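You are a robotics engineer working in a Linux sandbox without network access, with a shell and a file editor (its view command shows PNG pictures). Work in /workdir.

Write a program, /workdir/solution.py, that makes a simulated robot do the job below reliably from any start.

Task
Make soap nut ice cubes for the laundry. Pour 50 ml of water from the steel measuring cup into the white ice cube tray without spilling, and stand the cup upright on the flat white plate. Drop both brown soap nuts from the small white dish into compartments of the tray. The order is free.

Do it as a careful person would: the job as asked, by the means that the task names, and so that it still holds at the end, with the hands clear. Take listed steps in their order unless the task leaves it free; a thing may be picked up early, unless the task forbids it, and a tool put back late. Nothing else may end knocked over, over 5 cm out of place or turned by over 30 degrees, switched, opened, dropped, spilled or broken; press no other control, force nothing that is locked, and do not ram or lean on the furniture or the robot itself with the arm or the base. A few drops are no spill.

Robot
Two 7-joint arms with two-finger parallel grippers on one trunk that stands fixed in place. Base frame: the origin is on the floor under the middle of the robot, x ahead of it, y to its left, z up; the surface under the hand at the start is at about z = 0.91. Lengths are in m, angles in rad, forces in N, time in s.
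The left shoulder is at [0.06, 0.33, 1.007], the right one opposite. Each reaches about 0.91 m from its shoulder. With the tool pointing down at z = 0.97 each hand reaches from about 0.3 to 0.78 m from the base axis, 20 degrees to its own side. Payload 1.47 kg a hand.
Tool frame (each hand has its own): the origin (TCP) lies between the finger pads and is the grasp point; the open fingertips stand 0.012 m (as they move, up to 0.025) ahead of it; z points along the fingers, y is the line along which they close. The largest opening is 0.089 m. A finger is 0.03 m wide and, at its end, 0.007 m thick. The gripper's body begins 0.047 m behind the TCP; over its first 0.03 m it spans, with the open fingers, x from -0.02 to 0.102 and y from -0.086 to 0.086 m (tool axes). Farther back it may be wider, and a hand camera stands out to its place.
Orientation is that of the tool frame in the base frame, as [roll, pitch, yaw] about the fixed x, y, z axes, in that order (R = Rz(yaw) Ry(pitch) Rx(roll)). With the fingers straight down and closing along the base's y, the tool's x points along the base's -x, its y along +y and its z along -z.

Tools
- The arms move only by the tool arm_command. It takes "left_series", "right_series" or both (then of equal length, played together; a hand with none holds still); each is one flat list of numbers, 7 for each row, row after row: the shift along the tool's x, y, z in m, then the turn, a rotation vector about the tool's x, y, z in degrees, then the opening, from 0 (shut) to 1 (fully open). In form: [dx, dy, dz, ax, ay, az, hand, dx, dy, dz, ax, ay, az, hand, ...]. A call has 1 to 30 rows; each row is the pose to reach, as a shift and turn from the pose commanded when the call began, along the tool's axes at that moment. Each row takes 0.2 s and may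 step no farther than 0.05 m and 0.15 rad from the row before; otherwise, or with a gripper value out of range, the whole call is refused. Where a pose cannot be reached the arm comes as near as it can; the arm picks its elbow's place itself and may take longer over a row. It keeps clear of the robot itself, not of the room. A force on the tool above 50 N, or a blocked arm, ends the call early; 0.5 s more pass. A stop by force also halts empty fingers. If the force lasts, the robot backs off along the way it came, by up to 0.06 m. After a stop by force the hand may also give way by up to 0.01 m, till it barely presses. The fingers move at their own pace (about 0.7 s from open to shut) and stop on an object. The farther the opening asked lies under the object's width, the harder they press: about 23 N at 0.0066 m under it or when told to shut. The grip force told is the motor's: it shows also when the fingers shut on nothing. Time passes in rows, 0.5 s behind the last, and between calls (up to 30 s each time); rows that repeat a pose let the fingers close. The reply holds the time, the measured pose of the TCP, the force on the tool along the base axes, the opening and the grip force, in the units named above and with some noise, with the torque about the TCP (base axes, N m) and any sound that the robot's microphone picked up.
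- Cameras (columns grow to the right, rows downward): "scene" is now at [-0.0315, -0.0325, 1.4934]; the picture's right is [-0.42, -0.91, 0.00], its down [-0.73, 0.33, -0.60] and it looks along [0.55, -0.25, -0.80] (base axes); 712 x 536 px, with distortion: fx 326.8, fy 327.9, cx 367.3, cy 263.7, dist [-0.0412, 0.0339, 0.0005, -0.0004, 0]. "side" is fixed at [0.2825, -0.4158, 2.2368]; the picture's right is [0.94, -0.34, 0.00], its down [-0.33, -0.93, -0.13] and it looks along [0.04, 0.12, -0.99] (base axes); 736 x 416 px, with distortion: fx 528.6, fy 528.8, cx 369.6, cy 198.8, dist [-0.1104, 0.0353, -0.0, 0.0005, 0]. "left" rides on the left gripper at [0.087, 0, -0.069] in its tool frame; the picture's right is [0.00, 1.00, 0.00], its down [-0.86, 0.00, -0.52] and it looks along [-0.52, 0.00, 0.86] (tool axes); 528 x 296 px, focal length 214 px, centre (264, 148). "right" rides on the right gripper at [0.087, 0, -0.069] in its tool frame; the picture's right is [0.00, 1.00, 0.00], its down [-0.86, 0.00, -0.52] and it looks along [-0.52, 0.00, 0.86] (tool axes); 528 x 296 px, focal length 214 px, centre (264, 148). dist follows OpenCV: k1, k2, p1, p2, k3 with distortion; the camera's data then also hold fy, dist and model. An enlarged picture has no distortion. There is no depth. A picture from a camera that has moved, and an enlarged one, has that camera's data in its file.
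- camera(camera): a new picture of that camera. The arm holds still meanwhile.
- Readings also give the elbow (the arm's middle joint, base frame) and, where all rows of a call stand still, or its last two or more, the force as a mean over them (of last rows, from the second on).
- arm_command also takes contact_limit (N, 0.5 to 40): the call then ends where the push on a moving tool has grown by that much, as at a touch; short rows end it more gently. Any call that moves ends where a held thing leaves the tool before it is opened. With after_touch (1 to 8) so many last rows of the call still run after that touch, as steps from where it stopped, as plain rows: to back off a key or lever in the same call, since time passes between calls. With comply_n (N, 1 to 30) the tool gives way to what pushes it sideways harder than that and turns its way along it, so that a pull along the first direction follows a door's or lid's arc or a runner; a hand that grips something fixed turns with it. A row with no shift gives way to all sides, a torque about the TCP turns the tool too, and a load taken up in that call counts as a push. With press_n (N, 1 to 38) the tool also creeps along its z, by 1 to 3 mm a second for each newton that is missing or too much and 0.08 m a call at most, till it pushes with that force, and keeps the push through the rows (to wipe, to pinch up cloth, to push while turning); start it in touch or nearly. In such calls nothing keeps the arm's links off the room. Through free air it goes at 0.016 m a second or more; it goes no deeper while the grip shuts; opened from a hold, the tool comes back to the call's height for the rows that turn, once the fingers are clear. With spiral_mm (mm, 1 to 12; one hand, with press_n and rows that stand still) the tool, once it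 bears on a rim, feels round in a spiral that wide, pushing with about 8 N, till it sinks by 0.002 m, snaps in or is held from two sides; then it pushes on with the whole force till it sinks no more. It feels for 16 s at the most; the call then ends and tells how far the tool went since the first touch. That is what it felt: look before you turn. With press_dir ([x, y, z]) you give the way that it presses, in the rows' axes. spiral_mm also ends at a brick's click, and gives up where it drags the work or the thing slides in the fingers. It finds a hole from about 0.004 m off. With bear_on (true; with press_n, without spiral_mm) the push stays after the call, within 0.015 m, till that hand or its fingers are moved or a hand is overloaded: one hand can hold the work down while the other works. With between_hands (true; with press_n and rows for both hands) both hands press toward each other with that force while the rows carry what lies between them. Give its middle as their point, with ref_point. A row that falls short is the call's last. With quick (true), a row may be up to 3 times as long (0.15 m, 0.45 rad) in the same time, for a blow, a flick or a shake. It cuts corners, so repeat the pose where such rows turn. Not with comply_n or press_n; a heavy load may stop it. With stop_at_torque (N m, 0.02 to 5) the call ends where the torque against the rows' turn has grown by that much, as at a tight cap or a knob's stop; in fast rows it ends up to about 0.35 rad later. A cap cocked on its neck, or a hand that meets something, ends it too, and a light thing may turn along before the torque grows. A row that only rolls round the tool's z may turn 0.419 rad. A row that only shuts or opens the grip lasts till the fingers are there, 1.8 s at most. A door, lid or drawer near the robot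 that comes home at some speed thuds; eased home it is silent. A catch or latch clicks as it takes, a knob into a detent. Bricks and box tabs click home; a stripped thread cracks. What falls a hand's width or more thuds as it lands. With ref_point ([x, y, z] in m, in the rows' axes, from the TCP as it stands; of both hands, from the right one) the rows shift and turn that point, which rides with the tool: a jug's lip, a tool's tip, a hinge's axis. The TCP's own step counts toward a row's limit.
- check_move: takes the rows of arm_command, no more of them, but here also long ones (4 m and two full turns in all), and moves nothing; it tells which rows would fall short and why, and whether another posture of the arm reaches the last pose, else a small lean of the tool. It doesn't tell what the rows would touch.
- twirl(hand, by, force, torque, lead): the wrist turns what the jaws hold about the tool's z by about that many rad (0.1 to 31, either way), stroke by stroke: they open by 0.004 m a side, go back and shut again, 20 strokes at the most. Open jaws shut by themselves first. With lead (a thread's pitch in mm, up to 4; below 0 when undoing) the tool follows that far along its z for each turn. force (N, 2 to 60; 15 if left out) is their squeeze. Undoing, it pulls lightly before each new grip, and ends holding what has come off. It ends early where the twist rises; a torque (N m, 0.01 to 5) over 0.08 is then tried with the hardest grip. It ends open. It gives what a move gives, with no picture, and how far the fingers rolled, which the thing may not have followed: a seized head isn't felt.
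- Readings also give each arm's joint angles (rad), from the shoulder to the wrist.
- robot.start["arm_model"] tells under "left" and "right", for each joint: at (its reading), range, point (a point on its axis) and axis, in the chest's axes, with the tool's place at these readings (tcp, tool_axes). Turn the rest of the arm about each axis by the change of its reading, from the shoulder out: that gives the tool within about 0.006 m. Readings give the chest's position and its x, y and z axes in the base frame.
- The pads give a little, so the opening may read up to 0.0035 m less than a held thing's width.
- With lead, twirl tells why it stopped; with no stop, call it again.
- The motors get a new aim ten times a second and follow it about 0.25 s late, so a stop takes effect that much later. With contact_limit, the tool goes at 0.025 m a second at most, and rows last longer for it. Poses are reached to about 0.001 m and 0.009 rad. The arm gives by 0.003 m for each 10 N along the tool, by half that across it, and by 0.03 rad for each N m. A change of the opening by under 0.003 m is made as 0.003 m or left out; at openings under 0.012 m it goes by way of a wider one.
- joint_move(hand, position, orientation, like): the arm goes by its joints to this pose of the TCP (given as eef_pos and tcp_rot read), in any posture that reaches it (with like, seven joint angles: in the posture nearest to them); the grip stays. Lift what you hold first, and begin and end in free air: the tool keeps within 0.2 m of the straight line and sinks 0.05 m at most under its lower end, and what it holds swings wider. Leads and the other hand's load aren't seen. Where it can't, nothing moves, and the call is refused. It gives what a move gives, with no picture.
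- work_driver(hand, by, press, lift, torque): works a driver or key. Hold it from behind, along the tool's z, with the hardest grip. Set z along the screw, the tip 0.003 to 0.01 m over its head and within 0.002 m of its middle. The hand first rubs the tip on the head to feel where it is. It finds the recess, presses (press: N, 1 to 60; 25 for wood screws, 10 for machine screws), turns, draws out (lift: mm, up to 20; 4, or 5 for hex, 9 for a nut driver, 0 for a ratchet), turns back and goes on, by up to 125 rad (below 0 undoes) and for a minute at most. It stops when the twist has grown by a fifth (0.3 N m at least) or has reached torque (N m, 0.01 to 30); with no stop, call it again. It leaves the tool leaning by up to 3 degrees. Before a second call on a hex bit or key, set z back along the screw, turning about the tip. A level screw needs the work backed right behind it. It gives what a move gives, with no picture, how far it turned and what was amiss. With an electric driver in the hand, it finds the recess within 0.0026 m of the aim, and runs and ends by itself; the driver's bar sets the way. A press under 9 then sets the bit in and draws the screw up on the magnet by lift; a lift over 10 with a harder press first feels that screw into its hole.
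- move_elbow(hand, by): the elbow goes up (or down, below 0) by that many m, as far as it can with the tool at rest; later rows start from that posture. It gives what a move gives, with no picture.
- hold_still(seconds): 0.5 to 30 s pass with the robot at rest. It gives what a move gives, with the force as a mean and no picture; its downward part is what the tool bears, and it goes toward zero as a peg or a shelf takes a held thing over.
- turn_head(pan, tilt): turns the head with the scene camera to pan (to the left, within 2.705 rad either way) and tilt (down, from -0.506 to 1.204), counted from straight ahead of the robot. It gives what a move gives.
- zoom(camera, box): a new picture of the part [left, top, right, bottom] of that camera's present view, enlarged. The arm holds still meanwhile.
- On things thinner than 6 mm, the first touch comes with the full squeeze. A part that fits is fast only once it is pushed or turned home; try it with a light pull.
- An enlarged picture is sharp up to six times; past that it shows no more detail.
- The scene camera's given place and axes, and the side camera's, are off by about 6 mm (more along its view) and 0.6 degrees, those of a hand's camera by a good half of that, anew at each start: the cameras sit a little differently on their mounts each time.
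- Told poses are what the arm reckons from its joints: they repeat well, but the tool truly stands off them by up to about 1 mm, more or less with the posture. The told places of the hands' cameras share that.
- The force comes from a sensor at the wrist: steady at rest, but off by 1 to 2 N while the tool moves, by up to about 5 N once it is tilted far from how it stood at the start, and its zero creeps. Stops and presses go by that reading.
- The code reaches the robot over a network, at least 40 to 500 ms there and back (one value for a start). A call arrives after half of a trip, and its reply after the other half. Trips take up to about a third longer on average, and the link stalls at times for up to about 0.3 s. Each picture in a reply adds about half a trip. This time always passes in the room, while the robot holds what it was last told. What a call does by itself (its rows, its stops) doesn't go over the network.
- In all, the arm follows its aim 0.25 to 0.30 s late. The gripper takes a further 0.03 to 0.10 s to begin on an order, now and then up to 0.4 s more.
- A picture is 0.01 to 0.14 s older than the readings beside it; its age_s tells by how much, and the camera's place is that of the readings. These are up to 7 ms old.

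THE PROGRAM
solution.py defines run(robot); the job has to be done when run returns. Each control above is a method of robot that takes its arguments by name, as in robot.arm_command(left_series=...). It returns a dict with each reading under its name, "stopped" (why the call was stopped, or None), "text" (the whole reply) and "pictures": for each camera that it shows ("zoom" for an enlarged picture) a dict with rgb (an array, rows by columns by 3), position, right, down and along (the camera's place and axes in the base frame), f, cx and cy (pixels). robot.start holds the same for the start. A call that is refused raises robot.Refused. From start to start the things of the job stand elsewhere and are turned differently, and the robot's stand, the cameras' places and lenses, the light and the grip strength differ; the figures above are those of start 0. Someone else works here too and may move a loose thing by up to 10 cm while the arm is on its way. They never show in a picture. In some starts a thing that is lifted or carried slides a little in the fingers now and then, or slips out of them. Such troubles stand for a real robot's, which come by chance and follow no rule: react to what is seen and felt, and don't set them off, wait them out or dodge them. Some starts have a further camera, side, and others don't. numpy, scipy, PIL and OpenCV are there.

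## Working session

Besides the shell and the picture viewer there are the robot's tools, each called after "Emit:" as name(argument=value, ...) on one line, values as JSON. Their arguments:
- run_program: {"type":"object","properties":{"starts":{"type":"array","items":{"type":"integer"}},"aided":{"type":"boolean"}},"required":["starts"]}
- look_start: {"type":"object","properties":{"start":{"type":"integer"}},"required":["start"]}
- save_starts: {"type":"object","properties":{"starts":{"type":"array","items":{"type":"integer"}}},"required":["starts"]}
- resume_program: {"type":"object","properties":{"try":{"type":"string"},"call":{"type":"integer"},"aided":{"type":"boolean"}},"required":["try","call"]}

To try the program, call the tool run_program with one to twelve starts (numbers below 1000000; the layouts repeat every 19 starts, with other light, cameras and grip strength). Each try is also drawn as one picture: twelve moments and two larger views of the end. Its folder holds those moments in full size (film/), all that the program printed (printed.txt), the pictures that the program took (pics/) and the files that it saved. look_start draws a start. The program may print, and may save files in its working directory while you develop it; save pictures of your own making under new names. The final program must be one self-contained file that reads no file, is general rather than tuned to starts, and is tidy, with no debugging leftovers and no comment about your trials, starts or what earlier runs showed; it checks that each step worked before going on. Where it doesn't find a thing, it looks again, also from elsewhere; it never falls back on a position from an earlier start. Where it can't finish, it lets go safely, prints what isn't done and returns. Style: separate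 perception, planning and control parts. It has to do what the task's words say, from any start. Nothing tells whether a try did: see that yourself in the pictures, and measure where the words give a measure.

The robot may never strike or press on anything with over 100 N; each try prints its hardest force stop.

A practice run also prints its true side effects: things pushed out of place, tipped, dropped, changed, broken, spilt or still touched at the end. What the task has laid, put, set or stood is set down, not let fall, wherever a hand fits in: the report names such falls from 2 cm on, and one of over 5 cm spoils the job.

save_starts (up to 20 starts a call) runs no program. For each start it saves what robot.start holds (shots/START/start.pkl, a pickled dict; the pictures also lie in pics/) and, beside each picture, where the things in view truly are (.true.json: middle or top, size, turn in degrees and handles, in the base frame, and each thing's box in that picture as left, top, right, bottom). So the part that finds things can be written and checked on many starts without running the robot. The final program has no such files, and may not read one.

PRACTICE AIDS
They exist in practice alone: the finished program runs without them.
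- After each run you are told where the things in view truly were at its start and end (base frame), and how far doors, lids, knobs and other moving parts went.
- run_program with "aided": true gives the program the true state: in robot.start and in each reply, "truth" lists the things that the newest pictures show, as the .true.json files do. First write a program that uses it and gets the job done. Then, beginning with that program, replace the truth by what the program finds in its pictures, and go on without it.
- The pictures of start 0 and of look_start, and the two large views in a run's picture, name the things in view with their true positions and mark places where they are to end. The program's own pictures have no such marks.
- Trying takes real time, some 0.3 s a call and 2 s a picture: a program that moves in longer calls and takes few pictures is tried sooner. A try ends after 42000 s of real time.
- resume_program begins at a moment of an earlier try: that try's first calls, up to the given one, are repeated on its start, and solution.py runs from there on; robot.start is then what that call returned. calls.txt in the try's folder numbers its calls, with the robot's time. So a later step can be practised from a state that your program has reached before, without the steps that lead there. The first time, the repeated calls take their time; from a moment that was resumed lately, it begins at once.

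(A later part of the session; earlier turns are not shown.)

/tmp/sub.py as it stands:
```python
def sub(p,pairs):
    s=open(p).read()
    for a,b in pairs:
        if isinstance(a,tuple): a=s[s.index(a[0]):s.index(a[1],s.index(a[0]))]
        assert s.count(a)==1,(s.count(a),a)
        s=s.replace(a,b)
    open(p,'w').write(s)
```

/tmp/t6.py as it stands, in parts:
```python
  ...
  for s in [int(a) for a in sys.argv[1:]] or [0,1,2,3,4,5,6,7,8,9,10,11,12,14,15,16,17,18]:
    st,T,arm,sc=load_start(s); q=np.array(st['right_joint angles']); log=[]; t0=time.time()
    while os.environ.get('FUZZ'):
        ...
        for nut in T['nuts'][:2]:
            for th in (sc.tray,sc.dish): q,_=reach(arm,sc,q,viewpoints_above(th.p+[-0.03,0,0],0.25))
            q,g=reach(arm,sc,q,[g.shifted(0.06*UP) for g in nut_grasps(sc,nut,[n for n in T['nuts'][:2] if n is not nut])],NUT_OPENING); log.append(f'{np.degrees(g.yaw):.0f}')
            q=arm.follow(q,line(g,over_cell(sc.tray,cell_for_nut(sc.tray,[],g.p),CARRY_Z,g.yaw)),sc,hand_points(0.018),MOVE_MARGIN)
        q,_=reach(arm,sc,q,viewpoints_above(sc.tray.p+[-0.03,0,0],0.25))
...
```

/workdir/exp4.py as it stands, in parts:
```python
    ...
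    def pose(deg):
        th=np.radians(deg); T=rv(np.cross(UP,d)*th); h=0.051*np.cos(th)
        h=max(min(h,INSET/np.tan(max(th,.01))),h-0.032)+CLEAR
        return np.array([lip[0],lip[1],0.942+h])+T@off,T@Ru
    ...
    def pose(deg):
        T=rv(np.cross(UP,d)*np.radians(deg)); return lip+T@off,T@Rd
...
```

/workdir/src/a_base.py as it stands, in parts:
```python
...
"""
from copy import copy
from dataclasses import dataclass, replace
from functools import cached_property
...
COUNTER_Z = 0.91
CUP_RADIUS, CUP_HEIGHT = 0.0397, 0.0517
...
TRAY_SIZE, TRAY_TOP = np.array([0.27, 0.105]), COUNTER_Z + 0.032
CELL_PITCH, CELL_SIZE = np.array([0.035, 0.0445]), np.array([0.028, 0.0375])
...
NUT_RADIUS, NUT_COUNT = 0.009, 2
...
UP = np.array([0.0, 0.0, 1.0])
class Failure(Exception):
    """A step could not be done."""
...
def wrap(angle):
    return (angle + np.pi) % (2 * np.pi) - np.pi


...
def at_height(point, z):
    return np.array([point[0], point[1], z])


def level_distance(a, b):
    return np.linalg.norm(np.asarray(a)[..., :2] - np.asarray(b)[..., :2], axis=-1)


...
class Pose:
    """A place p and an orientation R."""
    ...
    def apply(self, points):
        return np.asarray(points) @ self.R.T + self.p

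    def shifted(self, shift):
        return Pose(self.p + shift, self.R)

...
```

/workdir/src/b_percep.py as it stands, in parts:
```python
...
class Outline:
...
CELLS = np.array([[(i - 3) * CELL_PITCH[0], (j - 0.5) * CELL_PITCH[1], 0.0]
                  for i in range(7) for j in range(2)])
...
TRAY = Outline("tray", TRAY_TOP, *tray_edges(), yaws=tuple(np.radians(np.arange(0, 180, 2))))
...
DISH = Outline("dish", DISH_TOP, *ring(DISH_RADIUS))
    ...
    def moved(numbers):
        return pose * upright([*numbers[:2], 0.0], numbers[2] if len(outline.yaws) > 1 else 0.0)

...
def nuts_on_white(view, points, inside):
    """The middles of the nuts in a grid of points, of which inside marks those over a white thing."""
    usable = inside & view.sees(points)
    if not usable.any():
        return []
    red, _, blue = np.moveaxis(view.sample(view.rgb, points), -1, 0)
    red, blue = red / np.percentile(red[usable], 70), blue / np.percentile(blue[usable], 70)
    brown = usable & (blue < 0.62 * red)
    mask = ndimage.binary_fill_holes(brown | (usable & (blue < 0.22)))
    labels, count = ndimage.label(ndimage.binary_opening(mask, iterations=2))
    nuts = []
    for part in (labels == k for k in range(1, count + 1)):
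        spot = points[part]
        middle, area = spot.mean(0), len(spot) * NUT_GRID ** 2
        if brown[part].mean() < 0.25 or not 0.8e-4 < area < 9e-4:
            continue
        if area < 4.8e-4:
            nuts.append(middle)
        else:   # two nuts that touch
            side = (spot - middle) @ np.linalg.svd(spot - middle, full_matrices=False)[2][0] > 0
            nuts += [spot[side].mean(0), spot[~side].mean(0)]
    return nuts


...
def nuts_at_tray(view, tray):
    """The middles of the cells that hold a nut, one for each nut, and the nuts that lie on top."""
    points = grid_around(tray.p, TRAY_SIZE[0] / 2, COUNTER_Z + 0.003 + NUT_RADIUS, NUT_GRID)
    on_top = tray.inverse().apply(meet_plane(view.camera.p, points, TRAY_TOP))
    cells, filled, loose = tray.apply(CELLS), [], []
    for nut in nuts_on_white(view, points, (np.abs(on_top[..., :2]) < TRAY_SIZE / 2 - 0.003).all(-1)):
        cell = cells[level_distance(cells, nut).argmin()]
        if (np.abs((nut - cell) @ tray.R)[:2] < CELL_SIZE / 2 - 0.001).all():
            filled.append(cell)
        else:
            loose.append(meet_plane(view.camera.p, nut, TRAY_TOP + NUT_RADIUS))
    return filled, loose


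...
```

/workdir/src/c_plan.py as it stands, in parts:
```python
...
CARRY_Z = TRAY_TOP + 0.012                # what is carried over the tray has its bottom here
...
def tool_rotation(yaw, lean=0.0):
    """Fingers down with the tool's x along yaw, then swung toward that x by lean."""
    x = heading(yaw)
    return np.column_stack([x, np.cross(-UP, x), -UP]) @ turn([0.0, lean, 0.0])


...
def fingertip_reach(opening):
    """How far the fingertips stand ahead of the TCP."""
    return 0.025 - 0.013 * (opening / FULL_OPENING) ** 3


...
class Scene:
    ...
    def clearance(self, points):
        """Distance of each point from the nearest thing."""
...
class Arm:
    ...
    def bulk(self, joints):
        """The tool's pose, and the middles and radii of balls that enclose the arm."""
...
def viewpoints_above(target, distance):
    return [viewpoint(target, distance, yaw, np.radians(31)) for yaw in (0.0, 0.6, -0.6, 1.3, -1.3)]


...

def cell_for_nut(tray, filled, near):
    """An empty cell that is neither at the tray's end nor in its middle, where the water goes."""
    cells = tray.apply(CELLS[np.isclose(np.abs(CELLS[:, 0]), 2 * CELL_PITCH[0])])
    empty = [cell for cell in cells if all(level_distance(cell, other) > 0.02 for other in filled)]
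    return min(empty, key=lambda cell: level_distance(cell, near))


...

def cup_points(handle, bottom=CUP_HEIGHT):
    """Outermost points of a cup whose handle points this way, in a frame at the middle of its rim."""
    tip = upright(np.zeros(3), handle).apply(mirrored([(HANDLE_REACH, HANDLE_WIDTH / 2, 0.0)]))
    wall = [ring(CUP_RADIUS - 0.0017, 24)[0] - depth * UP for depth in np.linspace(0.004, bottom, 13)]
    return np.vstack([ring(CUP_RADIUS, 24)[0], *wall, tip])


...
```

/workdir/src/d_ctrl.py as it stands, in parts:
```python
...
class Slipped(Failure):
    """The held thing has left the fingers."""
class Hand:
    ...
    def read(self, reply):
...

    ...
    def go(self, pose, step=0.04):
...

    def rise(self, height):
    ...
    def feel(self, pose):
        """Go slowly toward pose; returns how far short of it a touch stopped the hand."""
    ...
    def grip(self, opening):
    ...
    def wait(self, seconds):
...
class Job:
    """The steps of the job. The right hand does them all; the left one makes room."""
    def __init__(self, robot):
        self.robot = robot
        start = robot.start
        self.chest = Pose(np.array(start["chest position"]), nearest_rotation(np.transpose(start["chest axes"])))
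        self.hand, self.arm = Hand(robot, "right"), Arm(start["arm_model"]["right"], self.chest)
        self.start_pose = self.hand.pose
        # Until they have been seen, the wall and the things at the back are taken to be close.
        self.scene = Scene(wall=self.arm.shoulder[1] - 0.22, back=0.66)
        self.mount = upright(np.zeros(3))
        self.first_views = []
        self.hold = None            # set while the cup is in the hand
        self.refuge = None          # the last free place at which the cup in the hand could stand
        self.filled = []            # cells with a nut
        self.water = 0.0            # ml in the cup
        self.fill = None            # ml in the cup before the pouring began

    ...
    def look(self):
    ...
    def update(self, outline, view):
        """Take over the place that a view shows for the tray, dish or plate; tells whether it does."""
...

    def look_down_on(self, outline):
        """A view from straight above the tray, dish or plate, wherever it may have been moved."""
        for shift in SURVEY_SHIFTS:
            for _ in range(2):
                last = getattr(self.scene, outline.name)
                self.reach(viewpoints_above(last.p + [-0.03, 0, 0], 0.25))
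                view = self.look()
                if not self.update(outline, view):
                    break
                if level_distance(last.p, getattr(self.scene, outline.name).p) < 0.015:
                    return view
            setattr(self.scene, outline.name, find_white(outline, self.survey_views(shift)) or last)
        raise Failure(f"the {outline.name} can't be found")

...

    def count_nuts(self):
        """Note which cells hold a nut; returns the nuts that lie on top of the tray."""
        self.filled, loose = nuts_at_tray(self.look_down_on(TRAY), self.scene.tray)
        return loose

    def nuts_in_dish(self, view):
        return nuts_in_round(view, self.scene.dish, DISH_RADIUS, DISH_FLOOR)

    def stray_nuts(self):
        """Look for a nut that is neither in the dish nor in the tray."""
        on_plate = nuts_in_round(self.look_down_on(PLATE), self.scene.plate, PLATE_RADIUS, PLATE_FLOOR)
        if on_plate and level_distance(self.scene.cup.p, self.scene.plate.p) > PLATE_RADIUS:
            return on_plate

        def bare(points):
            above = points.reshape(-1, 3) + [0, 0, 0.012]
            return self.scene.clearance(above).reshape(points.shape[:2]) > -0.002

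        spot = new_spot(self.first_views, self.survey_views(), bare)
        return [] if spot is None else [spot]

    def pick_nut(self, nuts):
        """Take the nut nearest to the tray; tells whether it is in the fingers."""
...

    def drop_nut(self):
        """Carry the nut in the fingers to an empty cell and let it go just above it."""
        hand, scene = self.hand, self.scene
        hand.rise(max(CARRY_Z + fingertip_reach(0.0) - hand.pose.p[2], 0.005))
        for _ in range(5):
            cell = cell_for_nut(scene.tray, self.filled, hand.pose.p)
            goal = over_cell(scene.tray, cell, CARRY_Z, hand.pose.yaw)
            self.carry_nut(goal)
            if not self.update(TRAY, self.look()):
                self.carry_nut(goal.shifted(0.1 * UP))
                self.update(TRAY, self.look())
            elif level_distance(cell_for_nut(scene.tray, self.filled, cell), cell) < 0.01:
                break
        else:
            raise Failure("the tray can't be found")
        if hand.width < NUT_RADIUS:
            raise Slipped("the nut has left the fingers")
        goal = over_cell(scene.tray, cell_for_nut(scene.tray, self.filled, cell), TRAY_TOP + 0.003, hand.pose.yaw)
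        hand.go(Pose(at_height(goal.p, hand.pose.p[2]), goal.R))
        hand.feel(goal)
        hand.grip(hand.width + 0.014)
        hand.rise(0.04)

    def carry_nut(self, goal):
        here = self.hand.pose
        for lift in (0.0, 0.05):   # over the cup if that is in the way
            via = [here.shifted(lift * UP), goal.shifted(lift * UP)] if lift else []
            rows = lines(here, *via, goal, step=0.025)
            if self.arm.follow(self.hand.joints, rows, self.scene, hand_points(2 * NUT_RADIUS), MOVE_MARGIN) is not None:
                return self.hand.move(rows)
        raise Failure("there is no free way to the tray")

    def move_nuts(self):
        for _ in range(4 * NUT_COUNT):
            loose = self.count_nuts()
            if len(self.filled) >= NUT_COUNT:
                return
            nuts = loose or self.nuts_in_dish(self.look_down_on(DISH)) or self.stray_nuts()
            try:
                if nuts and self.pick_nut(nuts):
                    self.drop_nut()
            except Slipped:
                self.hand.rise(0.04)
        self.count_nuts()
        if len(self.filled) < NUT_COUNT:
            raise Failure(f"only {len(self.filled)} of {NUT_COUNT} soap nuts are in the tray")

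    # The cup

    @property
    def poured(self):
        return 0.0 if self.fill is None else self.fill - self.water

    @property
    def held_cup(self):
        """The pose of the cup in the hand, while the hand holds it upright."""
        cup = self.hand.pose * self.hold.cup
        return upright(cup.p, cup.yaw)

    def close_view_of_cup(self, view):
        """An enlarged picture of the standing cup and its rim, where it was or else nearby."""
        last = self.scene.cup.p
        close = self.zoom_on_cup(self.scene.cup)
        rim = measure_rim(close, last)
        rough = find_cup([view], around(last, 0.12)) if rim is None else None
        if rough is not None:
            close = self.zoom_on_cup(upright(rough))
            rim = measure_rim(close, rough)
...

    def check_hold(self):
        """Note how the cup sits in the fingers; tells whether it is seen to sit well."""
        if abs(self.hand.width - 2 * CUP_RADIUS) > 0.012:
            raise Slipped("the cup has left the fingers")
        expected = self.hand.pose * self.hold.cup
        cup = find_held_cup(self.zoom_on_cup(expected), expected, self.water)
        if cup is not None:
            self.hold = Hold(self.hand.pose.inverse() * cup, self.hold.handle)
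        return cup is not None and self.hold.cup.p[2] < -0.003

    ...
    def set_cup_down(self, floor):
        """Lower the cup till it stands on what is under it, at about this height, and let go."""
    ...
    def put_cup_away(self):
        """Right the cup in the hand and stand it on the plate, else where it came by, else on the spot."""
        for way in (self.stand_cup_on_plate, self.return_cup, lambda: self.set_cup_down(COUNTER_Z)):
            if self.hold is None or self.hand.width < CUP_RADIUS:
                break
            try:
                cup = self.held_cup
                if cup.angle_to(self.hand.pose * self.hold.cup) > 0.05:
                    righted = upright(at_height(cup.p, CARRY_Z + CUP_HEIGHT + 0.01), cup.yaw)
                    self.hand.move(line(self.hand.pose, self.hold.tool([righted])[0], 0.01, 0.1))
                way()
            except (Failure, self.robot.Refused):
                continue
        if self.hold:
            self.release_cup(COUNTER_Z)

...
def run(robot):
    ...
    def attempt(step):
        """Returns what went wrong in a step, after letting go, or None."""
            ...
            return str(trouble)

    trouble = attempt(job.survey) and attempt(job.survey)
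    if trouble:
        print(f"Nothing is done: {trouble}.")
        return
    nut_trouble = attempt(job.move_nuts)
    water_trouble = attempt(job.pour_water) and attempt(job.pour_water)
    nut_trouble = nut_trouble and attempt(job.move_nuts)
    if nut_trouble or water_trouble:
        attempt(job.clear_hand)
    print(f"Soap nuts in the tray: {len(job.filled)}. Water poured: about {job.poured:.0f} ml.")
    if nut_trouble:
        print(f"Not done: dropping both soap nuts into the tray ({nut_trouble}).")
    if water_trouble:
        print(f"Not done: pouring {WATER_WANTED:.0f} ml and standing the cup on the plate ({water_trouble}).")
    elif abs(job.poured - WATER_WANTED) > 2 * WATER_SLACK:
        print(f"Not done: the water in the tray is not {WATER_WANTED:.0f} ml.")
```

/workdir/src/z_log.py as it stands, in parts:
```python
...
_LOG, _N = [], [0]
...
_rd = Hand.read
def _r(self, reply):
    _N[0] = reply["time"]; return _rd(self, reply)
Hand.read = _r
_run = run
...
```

View /workdir/v/a.png

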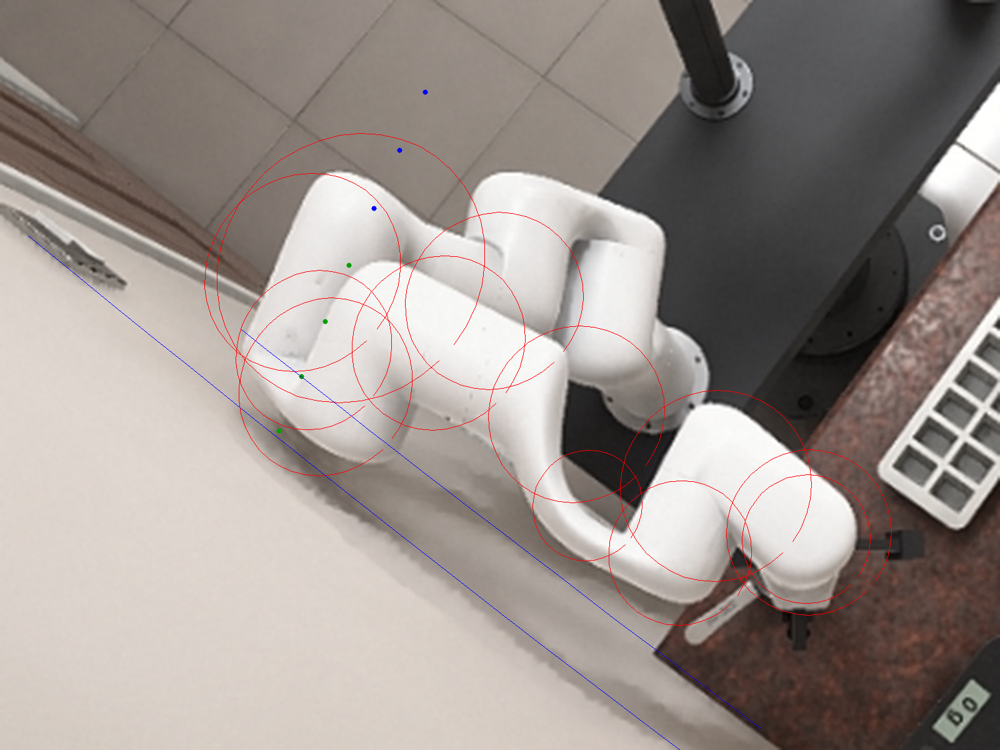

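```bash
cd /workdir && python3 - <<'E'
exec(open('/tmp/sub.py').read())
sub('/workdir/src/a_base.py',[("from copy import copy\n","from collections import Counter\nfrom copy import copy\n")])
sub('/workdir/src/b_percep.py',[
("not 0.8e-4 < area < 9e-4","not 0.6e-4 < area < 9e-4"),
('''"""The middles of the cells that hold a nut, one for each nut, and the nuts that lie on top."""''','''"""The number of the cell of each nut that is in one, and the nuts that lie on top of the tray."""'''),
('''        cell = cells[level_distance(cells, nut).argmin()]
        if (np.abs((nut - cell) @ tray.R)[:2] < CELL_SIZE / 2 - 0.001).all():''','''        cell = int(level_distance(cells, nut).argmin())
        if (np.abs((nut - cells[cell]) @ tray.R)[:2] < CELL_SIZE / 2 - 0.001).all():'''),
])
sub('/workdir/src/c_plan.py',[
(("def cell_for_nut","def cup_points"),'''def cell_for_nut(tray, used, near):
    """The number of an unused cell near this point, away from the tray's end and from its middle.

    The middle is where the water goes."""
    cost = level_distance(tray.apply(CELLS), near) + 10 * np.abs(np.abs(CELLS[:, 0]) - 2 * CELL_PITCH[0])
    return min((cell for cell in range(len(CELLS)) if cell not in used), key=lambda cell: cost[cell])


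def over_cell(tray, cell, bottom, yaw_now):
    """The tool's pose with the fingertips at height bottom over a cell, closing along its short side."""
    yaw = min((tray.yaw + np.pi / 2, tray.yaw - np.pi / 2),
              key=lambda yaw: abs(wrap(yaw)) + 0.1 * abs(wrap(yaw - yaw_now)))
    return Pose(at_height(tray.apply(CELLS[cell]), bottom + fingertip_reach(0.0)), tool_rotation(yaw))


'''),
])
sub('/workdir/src/d_ctrl.py',[
("        self.filled = []            # cells with a nut\n","        self.used_cells = set()     # cells over which a nut has been let go\n        self.filled = Counter()     # nuts seen in each cell\n        self.nuts_left = []         # nuts seen elsewhere\n"),
('''    def look_down_on(self, outline):
        """A view from straight above the tray, dish or plate, wherever it may have been moved."""''','''    def look_down_on(self, outline, spot=(0.0, 0.0, 0.0)):
        """A view from above this spot of the tray, dish or plate, wherever that may have been moved."""'''),
("viewpoints_above(last.p + [-0.03, 0, 0], 0.25)","viewpoints_above(last.apply(spot) + [-0.015, 0, 0], 0.25)"),
(("    def count_nuts(self):","    def nuts_in_dish"),'''    @property
    def nuts_in_tray(self):
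        return sum(self.filled.values())

    def count_nuts(self, spot):
        """Note the nuts in the cells round this spot of the tray; returns those that lie on top of it."""
        cells, loose = nuts_at_tray(self.look_down_on(TRAY, spot), self.scene.tray)
        self.filled |= Counter(cells)
        return loose

'''),
('''        """Look for a nut that is neither in the dish nor in the tray."""
''','''        """Look for a nut that has gone missing: all along the tray, on the plate and on the counter."""
        for along in (-0.085, 0.0, 0.085):
            loose = self.count_nuts([along, 0.0, 0.0])
            if loose or self.nuts_in_tray >= NUT_COUNT:
                return loose
'''),
(("    def drop_nut(self):","    def carry_nut"),'''    def drop_nut(self):
        """Carry the nut in the fingers to an empty cell and let it go just above it; returns the cell."""
        hand, scene = self.hand, self.scene
        hand.rise(max(CARRY_Z + fingertip_reach(0.0) - hand.pose.p[2], 0.005))
        cell = cell_for_nut(scene.tray, self.used_cells | set(self.filled), hand.pose.p)
        for _ in range(5):
            goal = over_cell(scene.tray, cell, CARRY_Z, hand.pose.yaw)
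            self.carry_nut(goal)
            if not self.update(TRAY, self.look()):
                self.carry_nut(goal.shifted(0.1 * UP))
                self.update(TRAY, self.look())
            elif level_distance(scene.tray.apply(CELLS[cell]), goal.p) < 0.01:
                break
        else:
            raise Failure("the tray can't be found")
        if hand.width < NUT_RADIUS:
            raise Slipped("the nut has left the fingers")
        goal = over_cell(scene.tray, cell, TRAY_TOP + 0.003, hand.pose.yaw)
        hand.go(Pose(at_height(goal.p, hand.pose.p[2]), goal.R))
        hand.feel(goal)
        hand.grip(hand.width + 0.014)
        self.used_cells.add(cell)
        hand.rise(0.04)
        return cell

'''),
(("    def move_nuts(self):","    # The cup"),'''    def move_nuts(self):
        """Take nuts from wherever they lie to the tray, till all are seen in its cells."""
        loose, misses = [], 0
        for _ in range(4 * NUT_COUNT):
            self.nuts_left = loose or self.nuts_in_dish(self.look_down_on(DISH)) or self.stray_nuts()
            loose, misses = [], misses + (not self.nuts_left)
            try:
                if self.nuts_left and self.pick_nut(self.nuts_left):
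                    loose = self.count_nuts(CELLS[self.drop_nut()])
            except Slipped:
                self.hand.rise(0.04)
            if self.nuts_in_tray >= NUT_COUNT:
                return
            if misses == 2:
                break
        raise Failure(f"only {self.nuts_in_tray} of {NUT_COUNT} soap nuts are seen in the tray")

'''),
('''        """Right the cup in the hand and stand it on the plate, else where it came by, else on the spot."""
        for way in (self.stand_cup_on_plate, self.return_cup, lambda: self.set_cup_down(COUNTER_Z)):
            if self.hold is None or self.hand.width < CUP_RADIUS:
                break
''','''        """Right the cup in the hand and stand it on the plate, else where it came by, else on the spot."""
        for way in (self.stand_cup_on_plate, self.return_cup, lambda: self.set_cup_down(COUNTER_Z)):
            self.hand.wait(0.5)   # fingers that have lost the cup take a while to shut
            if self.hold is None or not self.grips_cup():
                break
'''),
('''    def check_hold(self):''','''    def grips_cup(self):
        return abs(self.hand.width - 2 * CUP_RADIUS) < 0.012

    def check_hold(self):'''),
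("        if abs(self.hand.width - 2 * CUP_RADIUS) > 0.012:\n","        if not self.grips_cup():\n"),
('''    nut_trouble = nut_trouble and attempt(job.move_nuts)
''','''    if nut_trouble and job.nuts_left:   # the cup may have been in the way
        nut_trouble = attempt(job.move_nuts)
'''),
("{len(job.filled)}","{job.nuts_in_tray}"),
])
sub('/workdir/src/z_log.py',[
('''    _N[0] = reply["time"]; return _rd(self, reply)
''','''    _N[0] = reply["time"]; r = _rd(self, reply)
    if _J and self is _J[0].hand:
        _, m, rr = _J[0].arm.bulk(self.joints); d = _J[0].scene.clearance(m) - rr
        if d.min() < 0.006: _LOG.append(f"{_N[0]:.1f} TIGHT ball {d.argmin()} {d.min():.3f} {np.round(self.joints, 2).tolist()}")
    return r
_J = []
_in = Job.__init__
def _i(self, robot):
    _in(self, robot); _J.append(self)
Job.__init__ = _i
'''),
])
E
sed -i 's/q=arm.follow(q,line(g,over_cell(sc.tray,cell_for_nut(sc.tray,\[\],g.p),CARRY_Z,g.yaw)),sc,hand_points(0.018),MOVE_MARGIN)/cell=cell_for_nut(sc.tray,usedc,g.p); usedc.add(cell); q=arm.follow(q,line(g,over_cell(sc.tray,cell,CARRY_Z,g.yaw)),sc,hand_points(0.018),MOVE_MARGIN); q,_=reach(arm,sc,q,viewpoints_above(sc.tray.apply(CELLS[cell])+[-0.015,0,0],0.25))/; s/for th in (sc.tray,sc.dish): q,_=reach(arm,sc,q,viewpoints_above(th.p+\[-0.03,0,0\],0.25))/q,_=reach(arm,sc,q,viewpoints_above(sc.dish.p+[-0.015,0,0],0.25))/; s/^        q,_=reach(arm,sc,q,viewpoints_above(sc.tray.p.*$//; s/log=\[\]; t0/log=[]; usedc=set(); t0/' /tmp/t6.py; python3 /tmp/t6.py | cut -c1-40 | paste - - -; grep -v "find_held\|water_in\|find_handle\|update\|sits\|check_hold" runs/025_start1036/log.txt | sed -n '/move_nuts/,/tip_cup/p' | cut -c1-90
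```

```text
0 ---- --0-J--30- VJ0--40 slide 0.000 -1	1 J--- --0--J-30- VJ0-40 | handle 174 li	2 J--- --0----30- V-0-40 | handle -128 l
3 J--- --0--J-30- V-60J100 slide 0.064 7	4 -J-J J-0----30- VJ60-100 slide 0.055 0	5 J--- --0--J-30- VJ0-40 | handle -163 l
6 ---- --0--J-30- VJ20-60 | handle -7 li	7 -J-J J-0----30- VJ60-100 slide 0.064 1	8 J--- --0----30- V-0-40 slide 0.000 135
9 ---- --0J---30- V-0-40 | handle -148 l	10 J--- --0----30- V-60-100 slide 0.064 	11 J--- --0----30- V-0-40 | handle 171 l
12 -J-J J-0----30- VJ0--40 | handle -107	14 -J-J -J0----30- VJ0-40 | handle 171 l	15 ---J J-0----30- V-0-40 | handle -129 
16 J--- --0--J-30- VJ60-100 slide 0.054 	17 J--- --0--J-30- V-0--40 slide 0.000 1	18 J--- --0--J-30- VJ0-40 | handle 93 li
71.7 move_nuts() 
74.2 measure_rim() 
74.2 find_cup() [0.314, -0.214, 0.9937]
74.2 measure_rim() 
77.2 measure_rim() 
77.2 find_cup() [0.286, -0.262, 0.9617]
77.2 measure_rim() 
93.3 find_cup() [0.424, -0.608, 0.9677]
96.8 measure_rim() [0.4236, -0.6134, 0.9617]
99.4 measure_rim() [0.4234, -0.6139, 0.962]
99.4 inspect_cup() 
99.4 next_pour() Pour(37.4,58.4)
102.3 cup_unmoved() True
105.7 feel((0.3536,-0.5570,0.9757|141)) 0.0006
grip 0.014 -> 0.0196 at (0.3531,-0.5570,0.9757|141)
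grip 0.036 -> 0.0361 at (0.3530,-0.4909,0.9757|141)
112.4 slide_cup() 
113.7 measure_rim() [0.4228, -0.5487, 0.9622]
116.2 measure_rim() [0.4229, -0.5483, 0.9624]
116.2 inspect_cup() 
116.2 next_pour() Pour(37.6,58.7)
121.4 cup_unmoved() True
125.1 feel((0.4229,-0.5485,0.9483|-39)) 0.0004
grip 0.000 -> 0.0775 at (0.4225,-0.5487,0.9479|-39)
128.3 take_cup(-0.6807) True
138.6 feel((0.4158,-0.5440,0.9539|-39)) 0.0079
grip 0.089 -> 0.0888 at (0.4155,-0.5441,0.9619|-38)
141.6 set_cup_down(0.9106) 
141.6 return_cup() 
141.6 bring_cup_to_tray(Pour(37.6,58.7)) False
143.6 measure_rim() [0.4231, -0.5492, 0.9617]
146.2 measure_rim() [0.423, -0.549, 0.962]
146.2 inspect_cup() 
146.2 next_pour() Pour(37.5,58.6)
149.7 cup_unmoved() True
153.2 feel((0.4231,-0.5491,0.9478|-40)) 0.0006
grip 0.000 -> 0.0775 at (0.4236,-0.5489,0.9478|-40)
156.3 take_cup(-0.6981) True
165.2 bring_cup_to_tray(Pour(37.5,58.6)) True
172.5 tip_cup(Pour(37.5,58.6)) 
```

```bash
cd /workdir && cat build.sh && wc -l src/*.py
```

```text
#!/bin/bash
cat src/a_base.py src/b_percep.py src/c_plan.py src/d_ctrl.py "$@" > solution.py && python3 -c "import ast;ast.parse(open('solution.py').read())"
  110 src/a_base.py
  449 src/b_percep.py
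  487 src/c_plan.py
  621 src/d_ctrl.py
   75 src/z_exp.py
   35 src/z_grip.py
   21 src/z_grip2.py
   63 src/z_log.py
   73 src/z_res.py
    8 src/z_res2.py
 1942 total
```

```bash
cd /workdir && cat src/a_base.py src/z_log.py
```

```text
"""Soap nut ice cubes: two nuts and 50 ml of water into the tray, the cup onto the plate.

Three parts: perception (pictures of the right hand's camera), planning (a model of
the arm and of the room) and control (the steps of the job, each of them checked).
Lengths are in m, angles in rad and volumes in ml, all in the robot's base frame.
"""
from collections import Counter
from copy import copy
from dataclasses import dataclass, replace
from functools import cached_property
from itertools import combinations, product

import cv2
import numpy as np
from scipy import ndimage, optimize
from scipy.spatial.transform import Rotation

# The things of the job.
COUNTER_Z = 0.91
CUP_RADIUS, CUP_HEIGHT = 0.0397, 0.0517
CUP_WALL_RADIUS, CUP_FLOOR_RADIUS, CUP_DEPTH = 0.036, 0.0353, 0.05
CUP_INNER_RADIUS = 0.0346                 # of a cylinder that holds as much as the cup
HANDLE_REACH, HANDLE_WIDTH = 0.126, 0.019
TRAY_SIZE, TRAY_TOP = np.array([0.27, 0.105]), COUNTER_Z + 0.032
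CELL_PITCH, CELL_SIZE = np.array([0.035, 0.0445]), np.array([0.028, 0.0375])
PLATE_RADIUS, PLATE_TOP, PLATE_FLOOR = 0.099, COUNTER_Z + 0.02, COUNTER_Z + 0.006
DISH_RADIUS, DISH_TOP, DISH_FLOOR = 0.073, COUNTER_Z + 0.03, COUNTER_Z + 0.005
NUT_RADIUS, NUT_COUNT = 0.009, 2
WATER_WANTED = 50.0
WORK_AREA = (0.2, -0.75), (0.8, 0.2)      # corners of the part of the counter that the right hand reaches

# The hand and its camera (tool axes).
FULL_OPENING = 0.089
CAMERA_AT = np.array([0.087, 0.0, -0.069])
CAMERA_ALONG = np.array([-0.516, 0.0, 0.857])

UP = np.array([0.0, 0.0, 1.0])


class Failure(Exception):
    """A step could not be done."""


def heading(angle):
    """Level unit vector(s) at this angle from the base's x."""
    angle = np.asarray(angle, float)
    return np.stack([np.cos(angle), np.sin(angle), 0 * angle], -1)


def bearing(vector):
    return float(np.arctan2(vector[1], vector[0]))


def wrap(angle):
    return (angle + np.pi) % (2 * np.pi) - np.pi


def unit(vectors):
    return vectors / np.linalg.norm(vectors, axis=-1, keepdims=True)


def turn(vector):
    return Rotation.from_rotvec(vector).as_matrix()


def rotation_vector(matrix):
    return Rotation.from_matrix(matrix).as_rotvec()


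def nearest_rotation(matrix):
    return Rotation.from_matrix(matrix).as_matrix()


def at_height(point, z):
    return np.array([point[0], point[1], z])


def level_distance(a, b):
    return np.linalg.norm(np.asarray(a)[..., :2] - np.asarray(b)[..., :2], axis=-1)


@dataclass(frozen=True)
class Pose:
    """A place p and an orientation R."""
    p: np.ndarray
    R: np.ndarray

    def __mul__(self, other):
        return Pose(self.p + self.R @ other.p, self.R @ other.R)

    def inverse(self):
        return Pose(-self.R.T @ self.p, self.R.T)

    def apply(self, points):
        return np.asarray(points) @ self.R.T + self.p

    def shifted(self, shift):
        return Pose(self.p + shift, self.R)

    def angle_to(self, other):
        return np.linalg.norm(rotation_vector(self.R.T @ other.R))

    @property
    def yaw(self):
        return bearing(self.R[:, 0])


def upright(point, yaw=0.0):
    """The pose of a thing that stands level, with its x along yaw."""
    return Pose(np.asarray(point, float), turn(UP * yaw))


def _fmt(x):
    if isinstance(x, Pose): return f"({x.p[0]:.4f},{x.p[1]:.4f},{x.p[2]:.4f}|{np.degrees(x.yaw):.0f})"
    if isinstance(x, np.ndarray): return str(np.round(x, 4).tolist())
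    if isinstance(x, (float, np.floating)): return f"{x:.4f}"
    if isinstance(x, Pour): return f"Pour({np.degrees(x.onset):.1f},{np.degrees(x.end):.1f})"
    if isinstance(x, Outline): return x.name
    if isinstance(x, (list, tuple)): return "[" + ",".join(_fmt(y) for y in x[:4]) + "]"
    if isinstance(x, (View, Route, Job, Hand)): return ""
    return str(x)[:60]


_LOG, _N = [], [0]
def _wrap(owner, name, args=True):
    f = owner[name] if isinstance(owner, dict) else getattr(owner, name)
    def g(*a, **k):
        try:
            r = f(*a, **k)
        except Exception as e:
            _LOG.append(f"{name} RAISED {type(e).__name__} {e}"); raise
        _LOG.append(f"{_N[0]:.1f} {name}({' '.join(_fmt(x) for x in a).strip() if args else ''}) {_fmt(r) if r is not None else ''}")
        return r
    if isinstance(owner, dict): owner[name] = g
    else: setattr(owner, name, g)
for _n in ("calibrate", "find_wall", "find_cup", "measure_rim", "find_handle", "water_in", "find_held_cup", "nuts_at_tray", "nuts_in_round", "new_spot"):
    _wrap(globals(), _n, False)
for _n in ("survey", "pick_nut", "drop_nut", "move_nuts", "inspect_cup", "cup_unmoved", "slide_cup", "take_cup", "check_hold", "set_cup_down",
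           "bring_cup_to_tray", "tip_cup", "stand_cup_on_plate", "cup_on_plate", "pour_water", "let_go", "return_cup", "next_pour", "cup_as_expected"):
    _wrap(Job, _n)
_wrap(Hand, "feel")
_upd = Job.update
def _update(self, o, v):
    r = _upd(self, o, v); _LOG.append(f"update {o.name} {r} {_fmt(getattr(self.scene, o.name))}"); return r
Job.update = _update
_grip = Hand.grip
def _g(self, o):
    _grip(self, o); _LOG.append(f"grip {o:.3f} -> {self.width:.4f} at {_fmt(self.pose)}")
Hand.grip = _g
_ch = Job.check_hold
def _c(self):
    r = _ch(self); s = cup_grasp(np.zeros(3), 0.0) * self.hold.cup
    _LOG.append(f"   sits {np.round(s.p * 1000, 1).tolist()} pitch {np.degrees(rotation_vector(s.R)[1]):.1f} width {self.hand.width:.4f} water {self.water:.1f}"); return r
Job.check_hold = _c
_rd = Hand.read
def _r(self, reply):
    _N[0] = reply["time"]; r = _rd(self, reply)
    if _J and self is _J[0].hand:
        _, m, rr = _J[0].arm.bulk(self.joints); d = _J[0].scene.clearance(m) - rr
        if d.min() < 0.006: _LOG.append(f"{_N[0]:.1f} TIGHT ball {d.argmin()} {d.min():.3f} {np.round(self.joints, 2).tolist()}")
    return r
_J = []
_in = Job.__init__
def _i(self, robot):
    _in(self, robot); _J.append(self)
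Job.__init__ = _i
Hand.read = _r
_run = run
def run(robot):
    try:
        _run(robot)
    finally:
        open("log.txt", "w").write("\n".join(_LOG) + "\n")
```

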